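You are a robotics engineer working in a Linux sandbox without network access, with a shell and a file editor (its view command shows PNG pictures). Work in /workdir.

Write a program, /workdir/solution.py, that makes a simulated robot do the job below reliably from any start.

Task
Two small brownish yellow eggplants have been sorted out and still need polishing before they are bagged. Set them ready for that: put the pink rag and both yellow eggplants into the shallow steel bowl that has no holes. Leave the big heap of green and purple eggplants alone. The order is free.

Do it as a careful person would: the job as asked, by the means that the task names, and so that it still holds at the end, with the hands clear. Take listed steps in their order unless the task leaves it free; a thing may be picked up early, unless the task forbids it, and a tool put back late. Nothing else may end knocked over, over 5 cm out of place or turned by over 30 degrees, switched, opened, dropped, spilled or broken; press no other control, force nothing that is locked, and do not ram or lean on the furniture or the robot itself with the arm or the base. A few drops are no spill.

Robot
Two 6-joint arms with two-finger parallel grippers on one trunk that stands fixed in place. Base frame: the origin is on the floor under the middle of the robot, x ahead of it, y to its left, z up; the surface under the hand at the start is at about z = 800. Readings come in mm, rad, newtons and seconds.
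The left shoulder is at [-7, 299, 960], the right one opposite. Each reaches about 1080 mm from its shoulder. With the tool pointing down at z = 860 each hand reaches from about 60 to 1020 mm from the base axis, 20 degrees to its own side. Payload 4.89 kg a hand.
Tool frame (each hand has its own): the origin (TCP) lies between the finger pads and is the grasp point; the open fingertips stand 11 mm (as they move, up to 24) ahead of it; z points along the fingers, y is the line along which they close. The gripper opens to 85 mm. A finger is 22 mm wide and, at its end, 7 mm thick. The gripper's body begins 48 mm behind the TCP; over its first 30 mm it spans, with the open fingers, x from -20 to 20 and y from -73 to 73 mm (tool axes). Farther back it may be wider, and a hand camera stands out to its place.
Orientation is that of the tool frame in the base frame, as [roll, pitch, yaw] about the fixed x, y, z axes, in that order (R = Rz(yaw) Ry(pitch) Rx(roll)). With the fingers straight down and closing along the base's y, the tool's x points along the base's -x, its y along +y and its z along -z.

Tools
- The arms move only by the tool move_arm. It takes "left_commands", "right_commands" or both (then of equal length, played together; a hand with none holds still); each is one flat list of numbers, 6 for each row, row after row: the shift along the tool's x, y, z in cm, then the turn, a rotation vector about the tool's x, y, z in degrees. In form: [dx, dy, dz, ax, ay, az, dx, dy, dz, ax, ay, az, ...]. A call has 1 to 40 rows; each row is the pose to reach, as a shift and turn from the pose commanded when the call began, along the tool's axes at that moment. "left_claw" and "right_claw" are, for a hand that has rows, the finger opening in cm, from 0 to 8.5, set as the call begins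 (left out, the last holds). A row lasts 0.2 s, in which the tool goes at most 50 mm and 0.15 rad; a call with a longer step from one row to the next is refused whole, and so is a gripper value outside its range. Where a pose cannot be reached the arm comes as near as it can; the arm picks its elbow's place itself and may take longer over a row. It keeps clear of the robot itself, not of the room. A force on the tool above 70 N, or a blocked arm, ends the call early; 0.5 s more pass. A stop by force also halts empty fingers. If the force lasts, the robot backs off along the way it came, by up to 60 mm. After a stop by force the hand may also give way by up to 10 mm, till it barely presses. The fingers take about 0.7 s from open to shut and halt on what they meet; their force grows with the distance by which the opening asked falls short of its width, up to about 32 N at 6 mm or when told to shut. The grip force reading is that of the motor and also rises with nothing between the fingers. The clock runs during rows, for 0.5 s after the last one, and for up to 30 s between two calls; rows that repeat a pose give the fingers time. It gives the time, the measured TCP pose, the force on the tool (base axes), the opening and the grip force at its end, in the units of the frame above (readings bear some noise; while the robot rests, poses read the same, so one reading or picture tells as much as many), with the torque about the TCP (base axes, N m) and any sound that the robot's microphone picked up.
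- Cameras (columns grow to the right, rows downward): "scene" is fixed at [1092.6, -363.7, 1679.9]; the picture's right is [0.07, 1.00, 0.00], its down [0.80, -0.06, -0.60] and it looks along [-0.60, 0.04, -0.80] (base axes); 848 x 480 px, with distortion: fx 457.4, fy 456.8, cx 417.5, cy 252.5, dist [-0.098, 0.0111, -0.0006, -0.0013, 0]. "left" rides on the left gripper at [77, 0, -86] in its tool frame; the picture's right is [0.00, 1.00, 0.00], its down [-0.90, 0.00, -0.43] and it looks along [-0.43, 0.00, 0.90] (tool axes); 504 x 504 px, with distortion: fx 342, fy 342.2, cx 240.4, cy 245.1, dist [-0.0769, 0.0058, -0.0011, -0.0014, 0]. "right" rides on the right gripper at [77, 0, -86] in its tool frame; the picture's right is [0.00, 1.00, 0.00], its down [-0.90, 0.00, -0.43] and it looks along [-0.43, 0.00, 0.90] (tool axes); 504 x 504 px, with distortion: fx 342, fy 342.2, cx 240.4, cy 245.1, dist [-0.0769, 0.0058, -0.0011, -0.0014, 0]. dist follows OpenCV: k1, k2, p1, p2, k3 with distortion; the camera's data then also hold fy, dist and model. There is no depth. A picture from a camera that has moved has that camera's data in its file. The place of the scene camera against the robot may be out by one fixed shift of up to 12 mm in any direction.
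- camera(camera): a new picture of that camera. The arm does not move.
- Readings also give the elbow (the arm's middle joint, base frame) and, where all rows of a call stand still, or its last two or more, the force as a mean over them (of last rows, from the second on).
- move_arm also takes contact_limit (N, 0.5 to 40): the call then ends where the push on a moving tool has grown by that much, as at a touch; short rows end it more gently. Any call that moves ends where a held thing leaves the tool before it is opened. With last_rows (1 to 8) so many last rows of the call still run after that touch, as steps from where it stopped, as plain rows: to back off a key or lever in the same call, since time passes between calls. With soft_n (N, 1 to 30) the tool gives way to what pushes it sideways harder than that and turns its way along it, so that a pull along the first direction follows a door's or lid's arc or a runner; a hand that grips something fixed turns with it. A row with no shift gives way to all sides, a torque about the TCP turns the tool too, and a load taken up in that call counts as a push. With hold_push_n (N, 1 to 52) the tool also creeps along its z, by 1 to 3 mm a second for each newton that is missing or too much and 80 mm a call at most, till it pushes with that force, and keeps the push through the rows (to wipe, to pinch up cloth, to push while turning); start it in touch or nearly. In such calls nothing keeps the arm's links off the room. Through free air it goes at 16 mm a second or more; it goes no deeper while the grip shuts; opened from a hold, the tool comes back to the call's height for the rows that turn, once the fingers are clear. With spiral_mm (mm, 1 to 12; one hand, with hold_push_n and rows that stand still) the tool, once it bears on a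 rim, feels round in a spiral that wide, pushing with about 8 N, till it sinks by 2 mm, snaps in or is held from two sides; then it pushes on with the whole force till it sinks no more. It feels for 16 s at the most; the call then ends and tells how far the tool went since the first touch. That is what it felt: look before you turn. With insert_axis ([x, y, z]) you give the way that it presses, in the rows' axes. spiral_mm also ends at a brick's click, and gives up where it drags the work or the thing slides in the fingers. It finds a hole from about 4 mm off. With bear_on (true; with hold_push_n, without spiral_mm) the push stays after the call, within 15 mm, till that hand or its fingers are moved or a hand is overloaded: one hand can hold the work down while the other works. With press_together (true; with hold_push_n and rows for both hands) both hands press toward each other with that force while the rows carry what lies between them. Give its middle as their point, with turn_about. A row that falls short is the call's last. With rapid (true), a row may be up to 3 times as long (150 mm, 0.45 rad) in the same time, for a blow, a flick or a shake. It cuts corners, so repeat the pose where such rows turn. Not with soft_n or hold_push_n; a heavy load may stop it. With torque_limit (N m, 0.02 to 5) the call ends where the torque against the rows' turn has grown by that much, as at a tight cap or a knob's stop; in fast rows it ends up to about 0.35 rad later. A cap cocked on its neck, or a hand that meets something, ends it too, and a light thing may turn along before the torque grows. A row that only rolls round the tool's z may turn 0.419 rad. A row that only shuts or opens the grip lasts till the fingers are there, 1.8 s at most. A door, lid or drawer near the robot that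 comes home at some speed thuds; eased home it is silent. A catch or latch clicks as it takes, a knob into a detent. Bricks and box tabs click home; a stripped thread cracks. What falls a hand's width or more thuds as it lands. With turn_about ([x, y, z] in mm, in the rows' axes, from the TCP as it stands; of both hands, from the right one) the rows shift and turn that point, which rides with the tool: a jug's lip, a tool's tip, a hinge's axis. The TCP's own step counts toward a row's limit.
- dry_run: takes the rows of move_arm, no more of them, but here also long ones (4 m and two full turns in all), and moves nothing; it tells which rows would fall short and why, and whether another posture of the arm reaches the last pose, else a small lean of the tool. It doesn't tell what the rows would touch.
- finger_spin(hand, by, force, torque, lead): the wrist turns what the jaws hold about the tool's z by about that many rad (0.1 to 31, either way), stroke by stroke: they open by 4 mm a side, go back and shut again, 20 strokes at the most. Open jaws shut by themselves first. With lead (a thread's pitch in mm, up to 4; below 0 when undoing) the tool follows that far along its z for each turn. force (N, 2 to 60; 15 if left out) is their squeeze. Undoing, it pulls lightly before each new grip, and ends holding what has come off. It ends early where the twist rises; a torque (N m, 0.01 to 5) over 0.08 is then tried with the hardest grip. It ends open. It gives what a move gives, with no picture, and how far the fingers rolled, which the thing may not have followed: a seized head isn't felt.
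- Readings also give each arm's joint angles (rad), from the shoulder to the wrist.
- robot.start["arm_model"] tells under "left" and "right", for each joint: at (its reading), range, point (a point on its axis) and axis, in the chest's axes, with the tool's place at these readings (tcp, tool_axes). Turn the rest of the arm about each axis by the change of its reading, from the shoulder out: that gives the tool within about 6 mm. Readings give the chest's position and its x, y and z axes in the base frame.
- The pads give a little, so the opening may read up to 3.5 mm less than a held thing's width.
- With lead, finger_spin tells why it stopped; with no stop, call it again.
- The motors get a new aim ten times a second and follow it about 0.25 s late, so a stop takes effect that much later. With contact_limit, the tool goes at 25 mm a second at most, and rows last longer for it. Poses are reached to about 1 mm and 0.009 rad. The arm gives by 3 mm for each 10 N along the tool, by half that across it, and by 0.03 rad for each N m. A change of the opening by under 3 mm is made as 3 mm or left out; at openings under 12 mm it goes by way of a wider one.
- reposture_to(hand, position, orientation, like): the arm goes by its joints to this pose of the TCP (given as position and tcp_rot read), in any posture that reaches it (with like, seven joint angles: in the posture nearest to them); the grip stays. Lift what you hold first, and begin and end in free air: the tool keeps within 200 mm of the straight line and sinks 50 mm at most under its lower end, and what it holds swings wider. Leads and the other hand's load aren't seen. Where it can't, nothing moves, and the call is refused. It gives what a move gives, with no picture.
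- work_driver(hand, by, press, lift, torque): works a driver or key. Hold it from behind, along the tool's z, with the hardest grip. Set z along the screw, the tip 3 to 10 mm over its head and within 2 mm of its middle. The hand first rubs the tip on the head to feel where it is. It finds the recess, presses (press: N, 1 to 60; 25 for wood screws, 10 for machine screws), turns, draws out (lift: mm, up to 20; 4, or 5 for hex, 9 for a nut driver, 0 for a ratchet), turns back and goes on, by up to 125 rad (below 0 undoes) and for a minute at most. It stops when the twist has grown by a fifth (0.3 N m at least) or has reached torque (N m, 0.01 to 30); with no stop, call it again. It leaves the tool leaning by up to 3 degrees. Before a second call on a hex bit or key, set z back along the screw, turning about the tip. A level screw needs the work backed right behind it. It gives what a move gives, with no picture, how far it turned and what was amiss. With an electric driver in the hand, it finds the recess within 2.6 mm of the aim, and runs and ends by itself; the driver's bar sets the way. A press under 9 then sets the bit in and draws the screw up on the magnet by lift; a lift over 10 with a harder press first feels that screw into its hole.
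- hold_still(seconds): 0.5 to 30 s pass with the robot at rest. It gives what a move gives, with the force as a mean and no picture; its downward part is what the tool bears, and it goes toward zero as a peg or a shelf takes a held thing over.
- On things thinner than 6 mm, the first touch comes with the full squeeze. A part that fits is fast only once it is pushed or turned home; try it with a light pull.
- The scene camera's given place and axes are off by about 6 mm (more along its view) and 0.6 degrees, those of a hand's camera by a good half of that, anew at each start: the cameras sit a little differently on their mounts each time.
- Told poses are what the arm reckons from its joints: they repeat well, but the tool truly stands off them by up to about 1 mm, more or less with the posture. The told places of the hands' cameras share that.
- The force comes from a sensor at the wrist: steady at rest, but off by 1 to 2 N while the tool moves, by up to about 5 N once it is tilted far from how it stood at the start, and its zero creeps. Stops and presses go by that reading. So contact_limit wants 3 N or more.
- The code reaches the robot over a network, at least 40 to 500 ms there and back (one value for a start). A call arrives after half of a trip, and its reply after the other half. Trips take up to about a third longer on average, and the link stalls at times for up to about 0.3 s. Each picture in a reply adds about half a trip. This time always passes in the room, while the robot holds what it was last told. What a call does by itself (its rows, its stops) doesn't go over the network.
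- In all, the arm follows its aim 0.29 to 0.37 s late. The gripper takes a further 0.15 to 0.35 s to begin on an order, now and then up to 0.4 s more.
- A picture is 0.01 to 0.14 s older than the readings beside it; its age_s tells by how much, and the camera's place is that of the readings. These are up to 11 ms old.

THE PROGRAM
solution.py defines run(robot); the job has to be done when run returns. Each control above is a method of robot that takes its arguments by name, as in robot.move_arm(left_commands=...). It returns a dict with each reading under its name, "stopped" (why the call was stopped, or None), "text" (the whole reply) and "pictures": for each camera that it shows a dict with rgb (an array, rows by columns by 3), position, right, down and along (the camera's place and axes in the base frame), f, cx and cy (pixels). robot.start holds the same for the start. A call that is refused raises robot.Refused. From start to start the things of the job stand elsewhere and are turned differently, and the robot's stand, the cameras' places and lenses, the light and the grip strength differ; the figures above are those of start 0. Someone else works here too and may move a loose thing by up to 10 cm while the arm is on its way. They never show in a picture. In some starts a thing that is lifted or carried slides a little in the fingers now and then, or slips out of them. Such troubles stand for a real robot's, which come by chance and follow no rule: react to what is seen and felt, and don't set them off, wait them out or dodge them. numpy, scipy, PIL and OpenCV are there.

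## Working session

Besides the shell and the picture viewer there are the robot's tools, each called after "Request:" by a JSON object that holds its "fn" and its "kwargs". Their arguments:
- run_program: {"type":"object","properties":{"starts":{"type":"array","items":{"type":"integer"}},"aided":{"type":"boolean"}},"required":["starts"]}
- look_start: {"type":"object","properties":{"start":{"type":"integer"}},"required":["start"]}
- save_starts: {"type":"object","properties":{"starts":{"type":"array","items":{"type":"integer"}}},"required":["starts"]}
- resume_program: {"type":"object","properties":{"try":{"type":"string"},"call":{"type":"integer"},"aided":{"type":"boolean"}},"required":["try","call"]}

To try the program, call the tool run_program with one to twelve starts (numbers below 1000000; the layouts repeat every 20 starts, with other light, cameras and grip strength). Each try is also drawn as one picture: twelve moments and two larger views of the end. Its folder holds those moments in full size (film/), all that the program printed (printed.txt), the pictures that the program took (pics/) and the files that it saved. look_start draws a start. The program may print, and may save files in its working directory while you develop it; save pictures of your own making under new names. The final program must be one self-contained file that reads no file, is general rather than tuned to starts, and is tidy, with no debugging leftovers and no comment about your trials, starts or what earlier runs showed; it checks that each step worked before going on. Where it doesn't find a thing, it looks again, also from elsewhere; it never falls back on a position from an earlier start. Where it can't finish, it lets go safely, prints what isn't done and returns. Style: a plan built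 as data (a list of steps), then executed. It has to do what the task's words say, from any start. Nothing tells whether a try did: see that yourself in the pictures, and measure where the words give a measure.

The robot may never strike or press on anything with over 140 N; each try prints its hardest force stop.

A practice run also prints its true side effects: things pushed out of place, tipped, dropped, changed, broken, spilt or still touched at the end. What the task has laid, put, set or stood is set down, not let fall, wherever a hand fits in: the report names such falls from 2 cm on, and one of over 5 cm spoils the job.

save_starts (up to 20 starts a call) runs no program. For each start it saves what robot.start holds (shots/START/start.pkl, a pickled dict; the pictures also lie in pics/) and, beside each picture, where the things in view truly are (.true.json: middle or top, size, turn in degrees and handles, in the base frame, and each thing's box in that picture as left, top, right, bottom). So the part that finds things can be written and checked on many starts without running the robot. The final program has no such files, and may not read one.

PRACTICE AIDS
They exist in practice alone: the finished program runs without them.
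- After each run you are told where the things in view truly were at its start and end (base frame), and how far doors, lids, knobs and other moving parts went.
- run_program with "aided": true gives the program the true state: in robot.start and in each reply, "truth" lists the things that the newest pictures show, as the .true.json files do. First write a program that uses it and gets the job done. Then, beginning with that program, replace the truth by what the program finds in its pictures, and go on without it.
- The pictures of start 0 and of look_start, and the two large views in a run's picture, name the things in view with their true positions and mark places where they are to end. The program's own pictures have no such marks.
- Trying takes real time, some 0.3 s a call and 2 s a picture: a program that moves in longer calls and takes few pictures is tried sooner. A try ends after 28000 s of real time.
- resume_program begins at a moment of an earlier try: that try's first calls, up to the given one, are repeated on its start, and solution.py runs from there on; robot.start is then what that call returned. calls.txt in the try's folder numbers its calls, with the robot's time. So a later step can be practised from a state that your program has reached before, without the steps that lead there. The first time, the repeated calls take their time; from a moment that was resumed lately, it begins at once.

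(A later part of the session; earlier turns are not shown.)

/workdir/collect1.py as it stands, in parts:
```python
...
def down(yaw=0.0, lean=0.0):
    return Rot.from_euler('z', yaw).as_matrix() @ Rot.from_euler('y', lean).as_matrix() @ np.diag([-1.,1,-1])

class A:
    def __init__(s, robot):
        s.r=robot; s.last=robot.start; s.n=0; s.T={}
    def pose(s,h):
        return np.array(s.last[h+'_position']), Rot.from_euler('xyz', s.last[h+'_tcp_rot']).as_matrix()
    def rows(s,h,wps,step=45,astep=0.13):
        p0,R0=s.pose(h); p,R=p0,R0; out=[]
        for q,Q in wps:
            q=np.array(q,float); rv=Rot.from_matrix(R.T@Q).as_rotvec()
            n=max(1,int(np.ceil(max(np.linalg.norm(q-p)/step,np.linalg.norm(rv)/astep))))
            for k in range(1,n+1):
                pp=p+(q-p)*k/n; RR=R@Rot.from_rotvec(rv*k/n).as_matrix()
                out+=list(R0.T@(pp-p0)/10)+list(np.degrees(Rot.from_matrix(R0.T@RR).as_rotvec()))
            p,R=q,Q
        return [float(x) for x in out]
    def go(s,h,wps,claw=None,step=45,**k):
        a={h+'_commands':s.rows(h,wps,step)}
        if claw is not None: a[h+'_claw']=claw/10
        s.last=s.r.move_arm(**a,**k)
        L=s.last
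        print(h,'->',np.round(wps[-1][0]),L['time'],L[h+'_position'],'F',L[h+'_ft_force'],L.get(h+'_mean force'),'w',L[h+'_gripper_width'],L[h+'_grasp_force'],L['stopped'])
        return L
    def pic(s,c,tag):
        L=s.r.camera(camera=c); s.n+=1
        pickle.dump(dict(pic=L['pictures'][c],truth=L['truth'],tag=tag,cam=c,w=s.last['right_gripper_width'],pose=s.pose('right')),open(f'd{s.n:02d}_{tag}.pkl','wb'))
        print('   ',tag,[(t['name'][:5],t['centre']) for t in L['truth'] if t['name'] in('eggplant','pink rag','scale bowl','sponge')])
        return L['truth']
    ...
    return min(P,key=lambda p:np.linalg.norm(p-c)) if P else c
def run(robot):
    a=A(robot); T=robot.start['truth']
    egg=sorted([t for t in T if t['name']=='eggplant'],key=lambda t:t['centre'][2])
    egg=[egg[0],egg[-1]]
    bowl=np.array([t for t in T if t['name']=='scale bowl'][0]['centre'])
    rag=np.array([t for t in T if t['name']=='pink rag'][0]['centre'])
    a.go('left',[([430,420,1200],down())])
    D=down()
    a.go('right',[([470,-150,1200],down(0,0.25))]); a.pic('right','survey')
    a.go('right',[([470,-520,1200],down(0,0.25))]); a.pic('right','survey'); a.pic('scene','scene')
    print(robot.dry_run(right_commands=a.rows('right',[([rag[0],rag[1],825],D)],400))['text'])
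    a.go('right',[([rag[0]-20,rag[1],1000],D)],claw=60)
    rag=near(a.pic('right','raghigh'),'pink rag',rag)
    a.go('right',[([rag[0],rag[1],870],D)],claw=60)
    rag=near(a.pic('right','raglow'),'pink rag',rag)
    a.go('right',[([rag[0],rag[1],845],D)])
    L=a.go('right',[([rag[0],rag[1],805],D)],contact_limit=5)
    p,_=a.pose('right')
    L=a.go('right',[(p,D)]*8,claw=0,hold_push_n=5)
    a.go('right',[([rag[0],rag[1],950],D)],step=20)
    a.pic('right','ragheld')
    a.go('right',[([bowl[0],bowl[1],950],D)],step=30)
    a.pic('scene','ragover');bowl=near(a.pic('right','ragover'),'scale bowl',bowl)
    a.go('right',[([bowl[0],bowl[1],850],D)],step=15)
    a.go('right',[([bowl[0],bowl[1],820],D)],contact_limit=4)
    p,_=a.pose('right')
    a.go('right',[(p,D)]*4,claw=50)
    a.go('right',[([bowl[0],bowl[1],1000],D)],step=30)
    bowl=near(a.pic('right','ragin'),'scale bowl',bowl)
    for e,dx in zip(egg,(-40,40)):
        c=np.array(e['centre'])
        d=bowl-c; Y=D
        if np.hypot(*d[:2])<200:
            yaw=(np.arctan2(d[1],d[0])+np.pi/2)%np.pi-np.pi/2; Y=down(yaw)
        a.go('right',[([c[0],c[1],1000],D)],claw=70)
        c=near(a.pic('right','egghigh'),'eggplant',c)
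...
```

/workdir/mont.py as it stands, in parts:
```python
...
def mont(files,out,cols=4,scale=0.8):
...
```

```bash
cd /workdir; python - <<'E'
s=open('collect1.py').read()
s=s[:s.index('def run(robot)')]
s=s.replace("        print(h,'->'","        if not QUIET: print(h,'->'").replace("class A:","QUIET=True\nclass A:")
s+='''
def run(robot):
    a=A(robot); T=robot.start['truth']
    egg=sorted([t for t in T if t['name']=='eggplant'],key=lambda t:t['centre'][2])
    egg=[egg[0],egg[-1]]
    a.go('left',[([430,420,1200],down())])
    D=down(); f=open('log.txt','w')
    c=np.array(egg[0]['centre'])
    if c[0]<260:
        a.go('right',[([330,-385,1000],D)])
        for P in ([241,-385,826],[220,-420,826],[210,-330,826],[220,-520,826]):
          for lean in (0,-0.3,0.3):
            for yaw in (0,45,90,135,-45,-90,-135):
                Y=down(0,lean)@down().T@down(np.radians(yaw))
                r=robot.dry_run(right_commands=a.rows('right',[([P[0],P[1],1000],Y),(P,Y)],40))
                print(P,lean,yaw,r['text'][:300].replace('\\n',' / '),file=f)
        print(r.keys(),r,file=f)
        egg=egg[1:]
    for e in egg:
        c=np.array(e['centre']); Y=down(np.pi/2) if e is egg[0] and len(egg)>1 else D
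        a.go('right',[([c[0],c[1],1000],Y),(c+[0,0,40],Y)],claw=60)
        a.go('right',[(c,Y)],step=20)
        for w in (38,33,38,32,38,31,38,30,38,29,38,28,38,27,38):
            L=a.go('right',[(c,Y)]*5,claw=w)
            if w<38: print(e['size'],'ask',w,L['right_gripper_width'],L['right_grasp_force'],L['right_mean force'],file=f)
        a.go('right',[(c+[0,0,150],Y)],claw=60)
'''
open('solution.py','w').write(s)
E
```

```text
(no output)
```

Request:
{"fn": "run_program", "kwargs": {"starts": [3,7,17], "aided": true}}

```text
start 3: the program ran to its end; ended at 47 s after 104 calls; force stops 0; side effects: none; picture: runs/004_start3/film.png
truly, at the start (base frame, mm): pink rag middle [865.0, -429.0, 809.0], its own corners [[798.0, -394.0, 801.0], [803.0, -487.0, 801.0], [948.0, -454.0, 801.0], [936.0, -361.0, 801.0]], 46% lying open; scale bowl middle [510.0, -143.0, 822.0], turned -180.0 degrees; eggplant middle [432.0, 22.0, 859.0], turned -90.0 degrees; eggplant middle [241.0, -385.0, 827.0], turned 34.0 degrees; sponge middle [430.0, 20.0, 816.0]; dotted cloth middle [531.0, -803.0, 837.0], its own corners [[396.0, -672.0, 801.0], [410.0, -917.0, 801.0], [658.0, -937.0, 801.0], [658.0, -660.0, 801.0]], 55% lying open; clear bag middle [810.0, 100.0, 860.0], its own corners [[705.0, 192.0, 854.0], [668.0, 94.0, 858.0], [919.0, 11.0, 864.0], [948.0, 117.0, 861.0]], 95% lying open; weathered board middle [748.0, -527.0, 808.0], turned -95.0 degrees; clear bag middle [808.0, 139.0, 854.0], its own corners [[663.0, 160.0, 856.0], [692.0, 51.0, 857.0], [951.0, 118.0, 854.0], [922.0, 222.0, 838.0]], 99% lying open
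truly, at the end (base frame, mm): pink rag middle [865.0, -429.0, 809.0], its own corners [[798.0, -394.0, 801.0], [803.0, -487.0, 801.0], [948.0, -454.0, 801.0], [936.0, -361.0, 801.0]], 46% lying open; scale bowl middle [510.0, -143.0, 822.0], turned -180.0 degrees; eggplant middle [438.0, 26.0, 858.0], turned -91.0 degrees; eggplant middle [241.0, -385.0, 827.0], turned 34.0 degrees; sponge middle [430.0, 19.0, 816.0]; clear bag middle [810.0, 100.0, 860.0], its own corners [[705.0, 192.0, 854.0], [668.0, 94.0, 858.0], [919.0, 11.0, 864.0], [948.0, 117.0, 861.0]], 95% lying open; clear bag middle [808.0, 139.0, 854.0], its own corners [[663.0, 160.0, 856.0], [692.0, 51.0, 857.0], [951.0, 118.0, 854.0], [922.0, 222.0, 838.0]], 99% lying open; cardboard box middle [816.0, 103.0, 868.0], turned -90.0 degrees; welded bag block middle [825.0, 84.0, 842.0], turned -89.0 degrees; welded bag block middle [821.0, 82.0, 818.0], turned -90.0 degrees; clear bag middle [851.0, 51.0, 858.0], its own corners [[720.0, 114.0, 856.0], [714.0, 3.0, 856.0], [977.0, -5.0, 876.0], [984.0, 91.0, 858.0]], 97% lying open

start 7: the program ran to its end; ended at 69 s after 37 calls; force stops 0; side effects: none; picture: runs/004_start7/film.png
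truly, at the start (base frame, mm): pink rag middle [865.0, -479.0, 809.0], its own corners [[798.0, -444.0, 801.0], [803.0, -537.0, 801.0], [948.0, -504.0, 801.0], [936.0, -411.0, 801.0]], 46% lying open; scale bowl middle [543.0, -197.0, 822.0], turned 4.0 degrees; eggplant middle [432.0, -28.0, 859.0], turned -90.0 degrees; eggplant middle [344.0, -235.0, 827.0], turned 68.0 degrees; sponge middle [430.0, -30.0, 816.0]
truly, at the end (base frame, mm): pink rag middle [865.0, -479.0, 809.0], its own corners [[798.0, -444.0, 801.0], [803.0, -537.0, 801.0], [948.0, -504.0, 801.0], [936.0, -411.0, 801.0]], 46% lying open; scale bowl middle [543.0, -197.0, 822.0], turned 4.0 degrees; eggplant middle [432.0, -29.0, 859.0], turned -87.0 degrees; eggplant middle [344.0, -233.0, 827.0], turned 66.0 degrees; sponge middle [430.0, -30.0, 816.0]; clear bag middle [810.0, 50.0, 860.0], its own corners [[705.0, 142.0, 854.0], [668.0, 44.0, 858.0], [919.0, -39.0, 864.0], [948.0, 67.0, 861.0]], 95% lying open; clear bag middle [808.0, 89.0, 854.0], its own corners [[663.0, 110.0, 856.0], [692.0, 1.0, 857.0], [951.0, 68.0, 854.0], [922.0, 172.0, 838.0]], 99% lying open; cardboard box middle [816.0, 53.0, 868.0], turned -90.0 degrees; welded bag block middle [825.0, 34.0, 842.0], turned -89.0 degrees; welded bag block middle [821.0, 32.0, 818.0], turned -90.0 degrees; clear bag middle [851.0, 1.0, 858.0], its own corners [[720.0, 64.0, 856.0], [714.0, -47.0, 856.0], [976.0, -55.0, 876.0], [984.0, 41.0, 858.0]], 97% lying open

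start 17: the program ran to its end; ended at 75 s after 37 calls; force stops 0; side effects: none; picture: runs/004_start17/film.png
truly, at the start (base frame, mm): pink rag middle [965.0, -479.0, 809.0], its own corners [[898.0, -443.0, 801.0], [903.0, -537.0, 801.0], [1048.0, -504.0, 801.0], [1036.0, -411.0, 801.0]], 46% lying open; scale bowl middle [521.0, -418.0, 822.0], turned -75.0 degrees; eggplant middle [532.0, -28.0, 859.0], turned -90.0 degrees; eggplant middle [377.0, -413.0, 827.0], turned -20.0 degrees; sponge middle [530.0, -30.0, 816.0]; dotted cloth middle [631.0, -852.0, 837.0], its own corners [[496.0, -722.0, 801.0], [511.0, -967.0, 801.0], [758.0, -987.0, 801.0], [758.0, -710.0, 801.0]], 55% lying open
truly, at the end (base frame, mm): pink rag middle [965.0, -479.0, 809.0], its own corners [[898.0, -443.0, 801.0], [903.0, -537.0, 801.0], [1048.0, -504.0, 801.0], [1036.0, -411.0, 801.0]], 46% lying open; scale bowl middle [521.0, -418.0, 822.0], turned -75.0 degrees; eggplant middle [536.0, -22.0, 858.0], turned -90.0 degrees; eggplant middle [380.0, -412.0, 827.0], turned -17.0 degrees; sponge middle [530.0, -31.0, 816.0]; clear bag middle [910.0, 50.0, 860.0], its own corners [[805.0, 142.0, 854.0], [768.0, 44.0, 858.0], [1019.0, -39.0, 864.0], [1048.0, 67.0, 861.0]], 95% lying open; clear bag middle [908.0, 89.0, 854.0], its own corners [[763.0, 110.0, 856.0], [792.0, 2.0, 857.0], [1051.0, 68.0, 854.0], [1022.0, 173.0, 838.0]], 99% lying open; cardboard box middle [916.0, 53.0, 868.0], turned -90.0 degrees; welded bag block middle [925.0, 35.0, 842.0], turned -88.0 degrees; welded bag block middle [921.0, 33.0, 818.0], turned -90.0 degrees; clear bag middle [951.0, 1.0, 858.0], its own corners [[820.0, 64.0, 856.0], [814.0, -47.0, 856.0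], [1077.0, -55.0, 876.0], [1084.0, 41.0, 858.0]], 97% lying open
```

```bash
cd /workdir; for s in 3 7 17; do echo == $s; grep ask runs/004_start$s/log.txt | cut -c1-70; done; grep -v ask runs/004_start3/log.txt | awk '{ if ($0 ~ /every row/) print $1,$2,$3,$4,$5,"OK"; else print substr($0,1,28), "X"}' | paste - - - - - - - ; grep -v -E 'ask|every row' runs/004_start3/log.txt | sed -n '1p;5p;20p;$p' | cut -c1-900
```

```text
== 3
[33.0, 33.0, 57.0] ask 33 33.2 0.1 [0.41, 0.01, 0.07]
[33.0, 33.0, 57.0] ask 32 32.4 0.1 [0.44, -0.29, 0.1]
[33.0, 33.0, 57.0] ask 31 31.3 4.9 [0.42, 0.14, -0.01]
[33.0, 33.0, 57.0] ask 30 30.5 0.2 [0.24, 0.04, 0.02]
[33.0, 33.0, 57.0] ask 29 30.0 0.7 [0.32, -0.22, -0.3]
[33.0, 33.0, 57.0] ask 28 29.7 3.9 [0.25, -0.12, -0.01]
[33.0, 33.0, 57.0] ask 27 29.7 5.6 [-0.19, 0.01, -0.19]
== 7
[32.0, 31.0, 56.0] ask 33 33.3 0.1 [0.34, -0.25, 0.78]
[32.0, 31.0, 56.0] ask 32 32.4 0.0 [-0.33, 0.13, 0.46]
[32.0, 31.0, 56.0] ask 31 31.2 0.1 [0.32, -0.04, 0.87]
[32.0, 31.0, 56.0] ask 30 30.3 0.5 [0.38, 0.33, 0.18]
[32.0, 31.0, 56.0] ask 29 30.0 1.5 [0.76, 0.31, 1.08]
[32.0, 31.0, 56.0] ask 28 29.7 4.0 [0.68, -0.24, 0.53]
[32.0, 31.0, 56.0] ask 27 29.1 6.2 [0.44, 0.06, 0.38]
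[33.0, 33.0, 57.0] ask 33 33.3 0.0 [0.23, 0.02, 0.85]
[33.0, 33.0, 57.0] ask 32 32.4 0.3 [0.15, -0.54, 0.07]
[33.0, 33.0, 57.0] ask 31 32.1 1.8 [-0.43, 0.2, 0.32]
[33.0, 33.0, 57.0] ask 30 31.2 3.6 [0.02, 0.13, -0.1]
[33.0, 33.0, 57.0] ask 29 30.9 6.3 [0.32, 0.14, 0.52]
[33.0, 33.0, 57.0] ask 28 30.3 10.0 [0.37, -0.36, 0.19]
[33.0, 33.0, 57.0] ask 27 30.3 11.1 [0.03, -0.2, 0.66]
== 17
[32.0, 31.0, 56.0] ask 33 33.2 0.1 [0.68, -0.36, 0.0]
[32.0, 31.0, 56.0] ask 32 32.4 0.0 [0.88, -0.22, 0.16]
[32.0, 31.0, 56.0] ask 31 31.6 1.0 [0.85, -0.18, 0.04]
[32.0, 31.0, 56.0] ask 30 32.0 1.3 [0.59, 0.06, 0.12]
[32.0, 31.0, 56.0] ask 29 29.6 0.9 [0.49, -0.06, 0.13]
[32.0, 31.0, 56.0] ask 28 29.2 5.5 [0.62, -0.29, -0.27]
[32.0, 31.0, 56.0] ask 27 29.2 4.6 [0.24, -0.06, -0.14]
[33.0, 33.0, 57.0] ask 33 33.2 0.1 [0.46, -0.22, 0.15]
[33.0, 33.0, 57.0] ask 32 32.4 0.0 [0.32, 0.23, 0.28]
[33.0, 33.0, 57.0] ask 31 32.0 0.9 [0.33, 0.72, 0.29]
[33.0, 33.0, 57.0] ask 30 31.6 3.9 [0.15, 0.15, 0.16]
[33.0, 33.0, 57.0] ask 29 31.2 5.4 [0.13, 0.06, 0.67]
[33.0, 33.0, 57.0] ask 28 30.8 6.6 [0.19, 0.05, 0.05]
[33.0, 33.0, 57.0] ask 27 30.4 10.8 [0.13, -0.44, 0.5]
[241, -385, 826] 0 0 right h X	[241, -385, 826] 0 45 right  X	[241, -385, 826] 0 90 right  X	[241, -385, 826] 0 135 right X	[241, -385, 826] 0 -45 right X	[241, -385, 826] 0 -90 right X	[241, -385, 826] 0 -135 righ X
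[241, -385, 826] -0.3 0 righ X	[241, -385, 826] -0.3 45 rig X	[241, -385, 826] -0.3 90 rig X	[241, -385, 826] -0.3 135 ri X	[241, -385, 826] -0.3 -45 ri X	[241, -385, 826] -0.3 -90 ri X	[241, -385, 826] -0.3 -135 r X
[241, -385, 826] 0.3 0 OK	[241, -385, 826] 0.3 45 OK	[241, -385, 826] 0.3 90 OK	[241, -385, 826] 0.3 135 OK	[241, -385, 826] 0.3 -45 OK	[241, -385, 826] 0.3 -90 OK	[241, -385, 826] 0.3 -135 OK
[220, -420, 826] 0 0 right h X	[220, -420, 826] 0 45 right  X	[220, -420, 826] 0 90 right  X	[220, -420, 826] 0 135 right X	[220, -420, 826] 0 -45 right X	[220, -420, 826] 0 -90 right X	[220, -420, 826] 0 -135 righ X
[220, -420, 826] -0.3 0 righ X	[220, -420, 826] -0.3 45 rig X	[220, -420, 826] -0.3 90 rig X	[220, -420, 826] -0.3 135 ri X	[220, -420, 826] -0.3 -45 ri X	[220, -420, 826] -0.3 -90 ri X	[220, -420, 826] -0.3 -135 r X
[220, -420, 826] 0.3 0 right X	[220, -420, 826] 0.3 45 righ X	[220, -420, 826] 0.3 90 OK	[220, -420, 826] 0.3 135 OK	[220, -420, 826] 0.3 -45 rig X	[220, -420, 826] 0.3 -90 OK	[220, -420, 826] 0.3 -135 ri X
[210, -330, 826] 0 0 right h X	[210, -330, 826] 0 45 right  X	[210, -330, 826] 0 90 right  X	[210, -330, 826] 0 135 right X	[210, -330, 826] 0 -45 right X	[210, -330, 826] 0 -90 right X	[210, -330, 826] 0 -135 righ X
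[210, -330, 826] -0.3 0 righ X	[210, -330, 826] -0.3 45 rig X	[210, -330, 826] -0.3 90 rig X	[210, -330, 826] -0.3 135 ri X	[210, -330, 826] -0.3 -45 ri X	[210, -330, 826] -0.3 -90 ri X	[210, -330, 826] -0.3 -135 r X
[210, -330, 826] 0.3 0 right X	[210, -330, 826] 0.3 45 righ X	[210, -330, 826] 0.3 90 righ X	[210, -330, 826] 0.3 135 OK	[210, -330, 826] 0.3 -45 rig X	[210, -330, 826] 0.3 -90 rig X	[210, -330, 826] 0.3 -135 ri X
[220, -520, 826] 0 0 right h X	[220, -520, 826] 0 45 right  X	[220, -520, 826] 0 90 right  X	[220, -520, 826] 0 135 right X	[220, -520, 826] 0 -45 right X	[220, -520, 826] 0 -90 right X	[220, -520, 826] 0 -135 righ X
[220, -520, 826] -0.3 0 righ X	[220, -520, 826] -0.3 45 rig X	[220, -520, 826] -0.3 90 rig X	[220, -520, 826] -0.3 135 ri X	[220, -520, 826] -0.3 -45 ri X	[220, -520, 826] -0.3 -90 ri X	[220, -520, 826] -0.3 -135 r X
[220, -520, 826] 0.3 0 OK	[220, -520, 826] 0.3 45 OK	[220, -520, 826] 0.3 90 OK	[220, -520, 826] 0.3 135 rig X	[220, -520, 826] 0.3 -45 OK	[220, -520, 826] 0.3 -90 OK	[220, -520, 826] 0.3 -135 OK
dict_keys(['stopped', 'text', 'every row is OK						
[241, -385, 826] 0 0 right hand would fall short: row 3, 4, 5, 6, 7, 8 (row 3: the arm would meet the robot's body; short by 4.0 mm and 0.0 rad; no clear posture reaches the last pose from here; it does with the tool turned by [-0.262, 0.0, 0.0] rad about the base axes)
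[241, -385, 826] 0 -45 right hand would fall short: row 7, 8, 9, 10, 11, 12 (row 7: the arm would meet the robot's body; short by 3.0 mm and 0.035 rad; no clear posture reaches the last pose from here; it does with the tool turned by [-0.367, 0.367, 0.0] rad about the base axes)
[220, -420, 826] 0 -90 right hand would fall short: row 9, 10, 11, 12, 13, 14, 15, 16, 17, 18 (row 9: the arm would meet the robot's body; short by 10.0 mm and 0.14 rad; no clear posture reaches the last pose from here; it does with the tool turned by [0.0, 0.524, 0.0] rad about the base axes)
[220, -520, 826] 0.3 135 right hand would fall short: row 18, 19, 20, 21, 22, 23, 24 (row 18: joint 6 at its end (1 is at the shoulder); short by 6.0 mm and 0.087 rad; another posture of the arm reaches the last pose)
```

```bash
cd /workdir; cat > data.py <<'E'
import pickle,glob,json,numpy as np
def load(pat):
    out=[]
    for f in sorted(glob.glob(pat)):
        d=pickle.load(open(f,'rb')); d['file']=f; out.append(d)
    return out
def shots(cams=('scene','left','right')):
    out=[]
    for f in sorted(glob.glob('shots/*/start.pkl'),key=lambda f:int(f.split('/')[1])):
        s=pickle.load(open(f,'rb'))
        for c in cams:
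            T=json.load(open(f.replace('start.pkl',f'pics/000_{c}.true.json')))['things']
            out.append(dict(pic=s['pictures'][c],truth=T,tag='start',cam=c,file=f+':'+c,w=85))
    return out
E
python - <<'E'
from data import *; from mont import mont
D=load('runs/003_start*/d0[12]_survey.pkl')
mont([np.ascontiguousarray(d['pic']['rgb'][:,:,::-1]) for d in D],'v/a.png',4,0.8)
E
```

```text
(no output)
```

View /workdir/v/a.png

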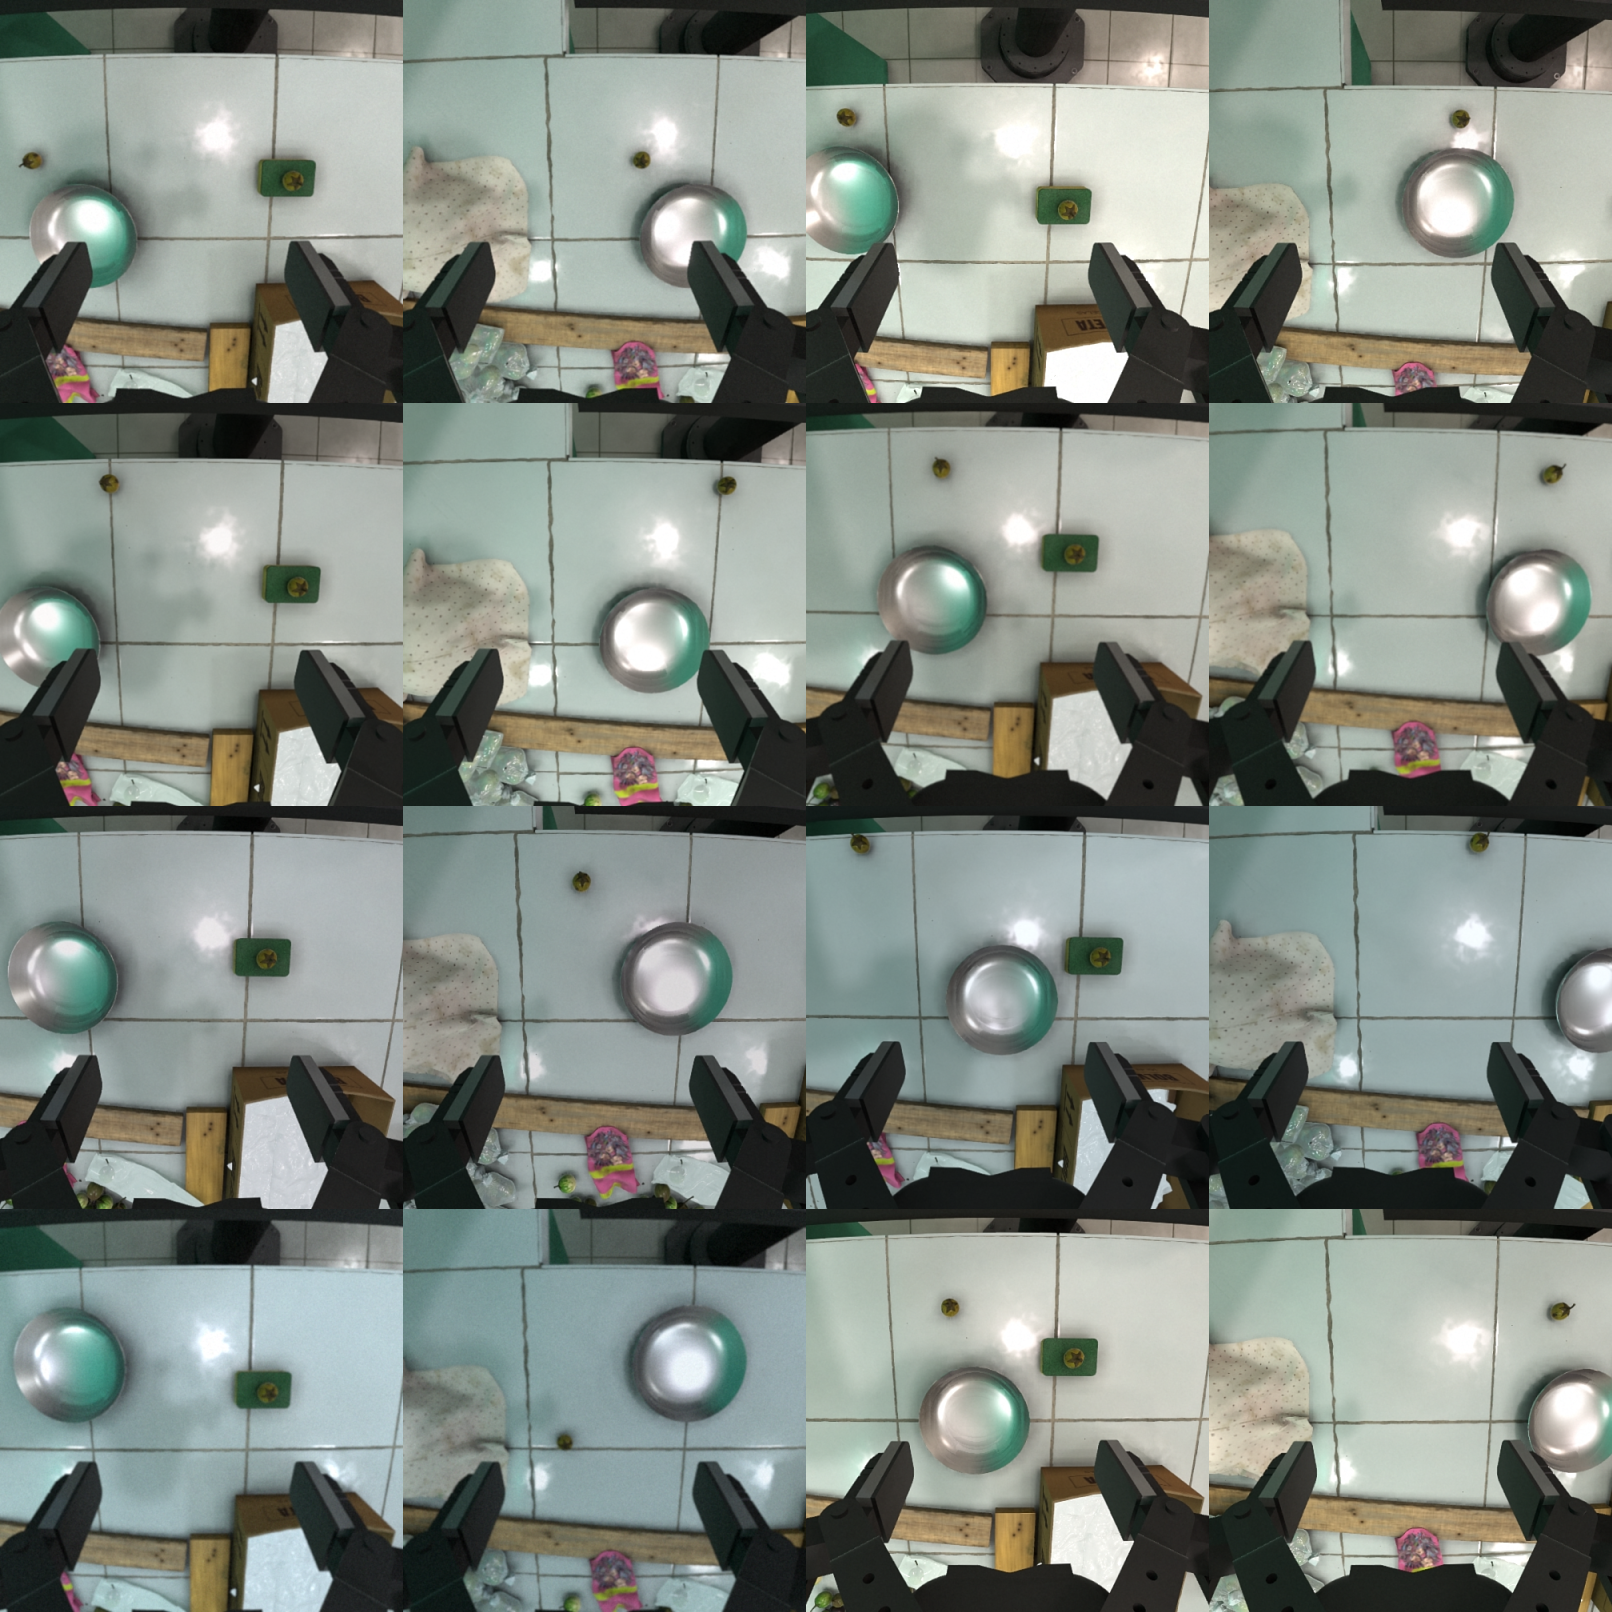

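```bash
cd /workdir; cat > vis.py <<'E'
import cv2
import numpy as np

TABLE_Z = 800.0
EGG_R = 16.0
BOWL_R = 96.0
RIM_Z = TABLE_Z + 43.0


def ramp(x, lo, hi):
    """0 at lo, 1 at hi, linear in between."""
    return np.clip((x - lo) / (hi - lo), 0.0, 1.0)


class View:
    """One picture, white-balanced on the tiles, with its camera model."""

    def __init__(self, pic):
        self.origin = np.array(pic["position"], float)
        self.axes = np.array([pic["right"], pic["down"], pic["along"]], float)
        self.focal = np.array([pic["f"], pic.get("fy", pic["f"])], float)
        self.centre = np.array([pic["cx"], pic["cy"]], float)
        self.dist = np.array(pic.get("dist", [0.0] * 5), float)
        rgb = cv2.GaussianBlur(np.asarray(pic["rgb"], np.float32), (0, 0), 0.7)
        top, low = rgb.max(2), rgb.min(2)
        pale = (low > 0.65 * top) & (top > 70) & (top < 245)
        self.rgb = rgb / (np.median(rgb[pale], axis=0) if pale.sum() > 500 else 170.0)
        self.rgb = self.rgb.astype(np.float32)

    def project(self, points):
        """Pixels of base-frame points; those outside the lens's field come out far off."""
        q = (np.asarray(points, float) - self.origin) @ self.axes.T
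        depth = np.maximum(q[..., 2], 1e-3)
        x, y = q[..., 0] / depth, q[..., 1] / depth
        k1, k2, p1, p2, k3 = self.dist
        r2 = np.minimum(x * x + y * y, 2.0)
        gain = 1 + r2 * (k1 + r2 * (k2 + r2 * k3))
        u = x * gain + 2 * p1 * x * y + p2 * (r2 + 2 * x * x)
        v = y * gain + 2 * p2 * x * y + p1 * (r2 + 2 * y * y)
        pixels = np.stack([u, v], -1) * self.focal + self.centre
        return np.where((r2 < 2.0)[..., None], pixels, -1e4)

    def sample(self, image, points):
        """Values of an image-sized map at base-frame points, NaN outside the picture."""
        return self.read(image, self.project(points))

    @staticmethod
    def read(image, pixels):
        flat = pixels.reshape(-1, 2).astype(np.float32)
        padded = np.pad(flat, ((0, -len(flat) % 1024), (0, 0))).reshape(-1, 1024, 2)
        values = cv2.remap(image, padded, None, cv2.INTER_LINEAR,
                           borderMode=cv2.BORDER_CONSTANT, borderValue=(np.nan,) * 4)
        return values.reshape((-1,) + image.shape[2:])[:len(flat)].reshape(pixels.shape[:-1] + image.shape[2:])
E
python - <<'E'
from data import *; from vis import *; from mont import mont
D=load('runs/003_start*/d*.pkl')+shots()
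crops=[];rows=[]
for d in D:
    v=View(d['pic'])
    for t in d['truth']:
        if t['name']=='eggplant' and t['centre'][0]<700 and d['tag'] in('survey','start','egghigh','egglow','eggat','eggin','scene'):
            c=np.array(t['centre'])-[0,0,11]
            ray=c-v.origin; ray/=np.linalg.norm(ray); a=np.cross(ray,v.axes[1]); a/=np.linalg.norm(a); b=np.cross(ray,a)
            g=np.linspace(-32,32,64); P=c+g[None,:,None]*-a+g[:,None,None]*-b
            im=v.sample(v.rgb,P)
            if np.isnan(im[20:44,20:44]).any(): continue
            crops.append((d['tag'],d['cam'],np.nan_to_num(im)))
            m=np.hypot(*np.meshgrid(g,g))<10
            px=im[m]; S=px.sum(1)+0.03
            rows.append((d['tag'],np.median((px[:,0]-px[:,1])/S),np.median((px[:,1]-px[:,2])/S),np.median(S)/3))
for tag in ('start','survey','scene','egghigh','egglow','eggat','eggin'):
    A=np.array([r[1:] for r in rows if r[0]==tag]); print(tag,len(A),np.percentile(A,[0,10,50,90,100],axis=0).T.round(2).tolist())
sel=crops[::1][:200]
mont([np.clip(c[2][:,:,::-1]*200,0,255).astype(np.uint8) for c in sel],'v/a.png',20,1.2)
print({(round(d['pic']['f']),) for d in D if d['cam']=='right'})
for d in D:
    if d['tag']=='egglow' and 'd09' in d['file']:
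        p,R=d['pose']; print((R.T@(d['pic']['position']-p)).round(), (R.T@d['pic']['along']).round(2), d['pic']['f'])
E
```

```text
start 75 [[-0.05, 0.0, 0.04, 0.07, 0.08], [-0.01, 0.07, 0.17, 0.21, 0.24], [0.22, 0.24, 0.34, 0.62, 1.07]]
survey 22 [[0.02, 0.04, 0.05, 0.07, 0.07], [0.11, 0.16, 0.18, 0.21, 0.24], [0.28, 0.28, 0.32, 0.41, 0.43]]
scene 16 [[-0.04, -0.03, 0.02, 0.05, 0.08], [-0.01, 0.0, 0.18, 0.22, 0.24], [0.33, 0.36, 0.43, 0.92, 1.06]]
egghigh 19 [[0.02, 0.03, 0.05, 0.07, 0.07], [0.11, 0.15, 0.17, 0.21, 0.25], [0.19, 0.2, 0.23, 0.35, 0.38]]
egglow 16 [[-0.0, 0.01, 0.05, 0.07, 0.07], [0.14, 0.15, 0.19, 0.22, 0.23], [0.17, 0.18, 0.23, 0.29, 0.36]]
eggat 16 [[-0.06, 0.03, 0.06, 0.07, 0.08], [0.13, 0.15, 0.2, 0.23, 0.24], [0.16, 0.19, 0.22, 0.3, 0.39]]
eggin 22 [[0.02, 0.05, 0.06, 0.07, 0.09], [0.13, 0.14, 0.18, 0.21, 0.21], [0.19, 0.22, 0.28, 0.41, 0.47]]
{(342,)}
```

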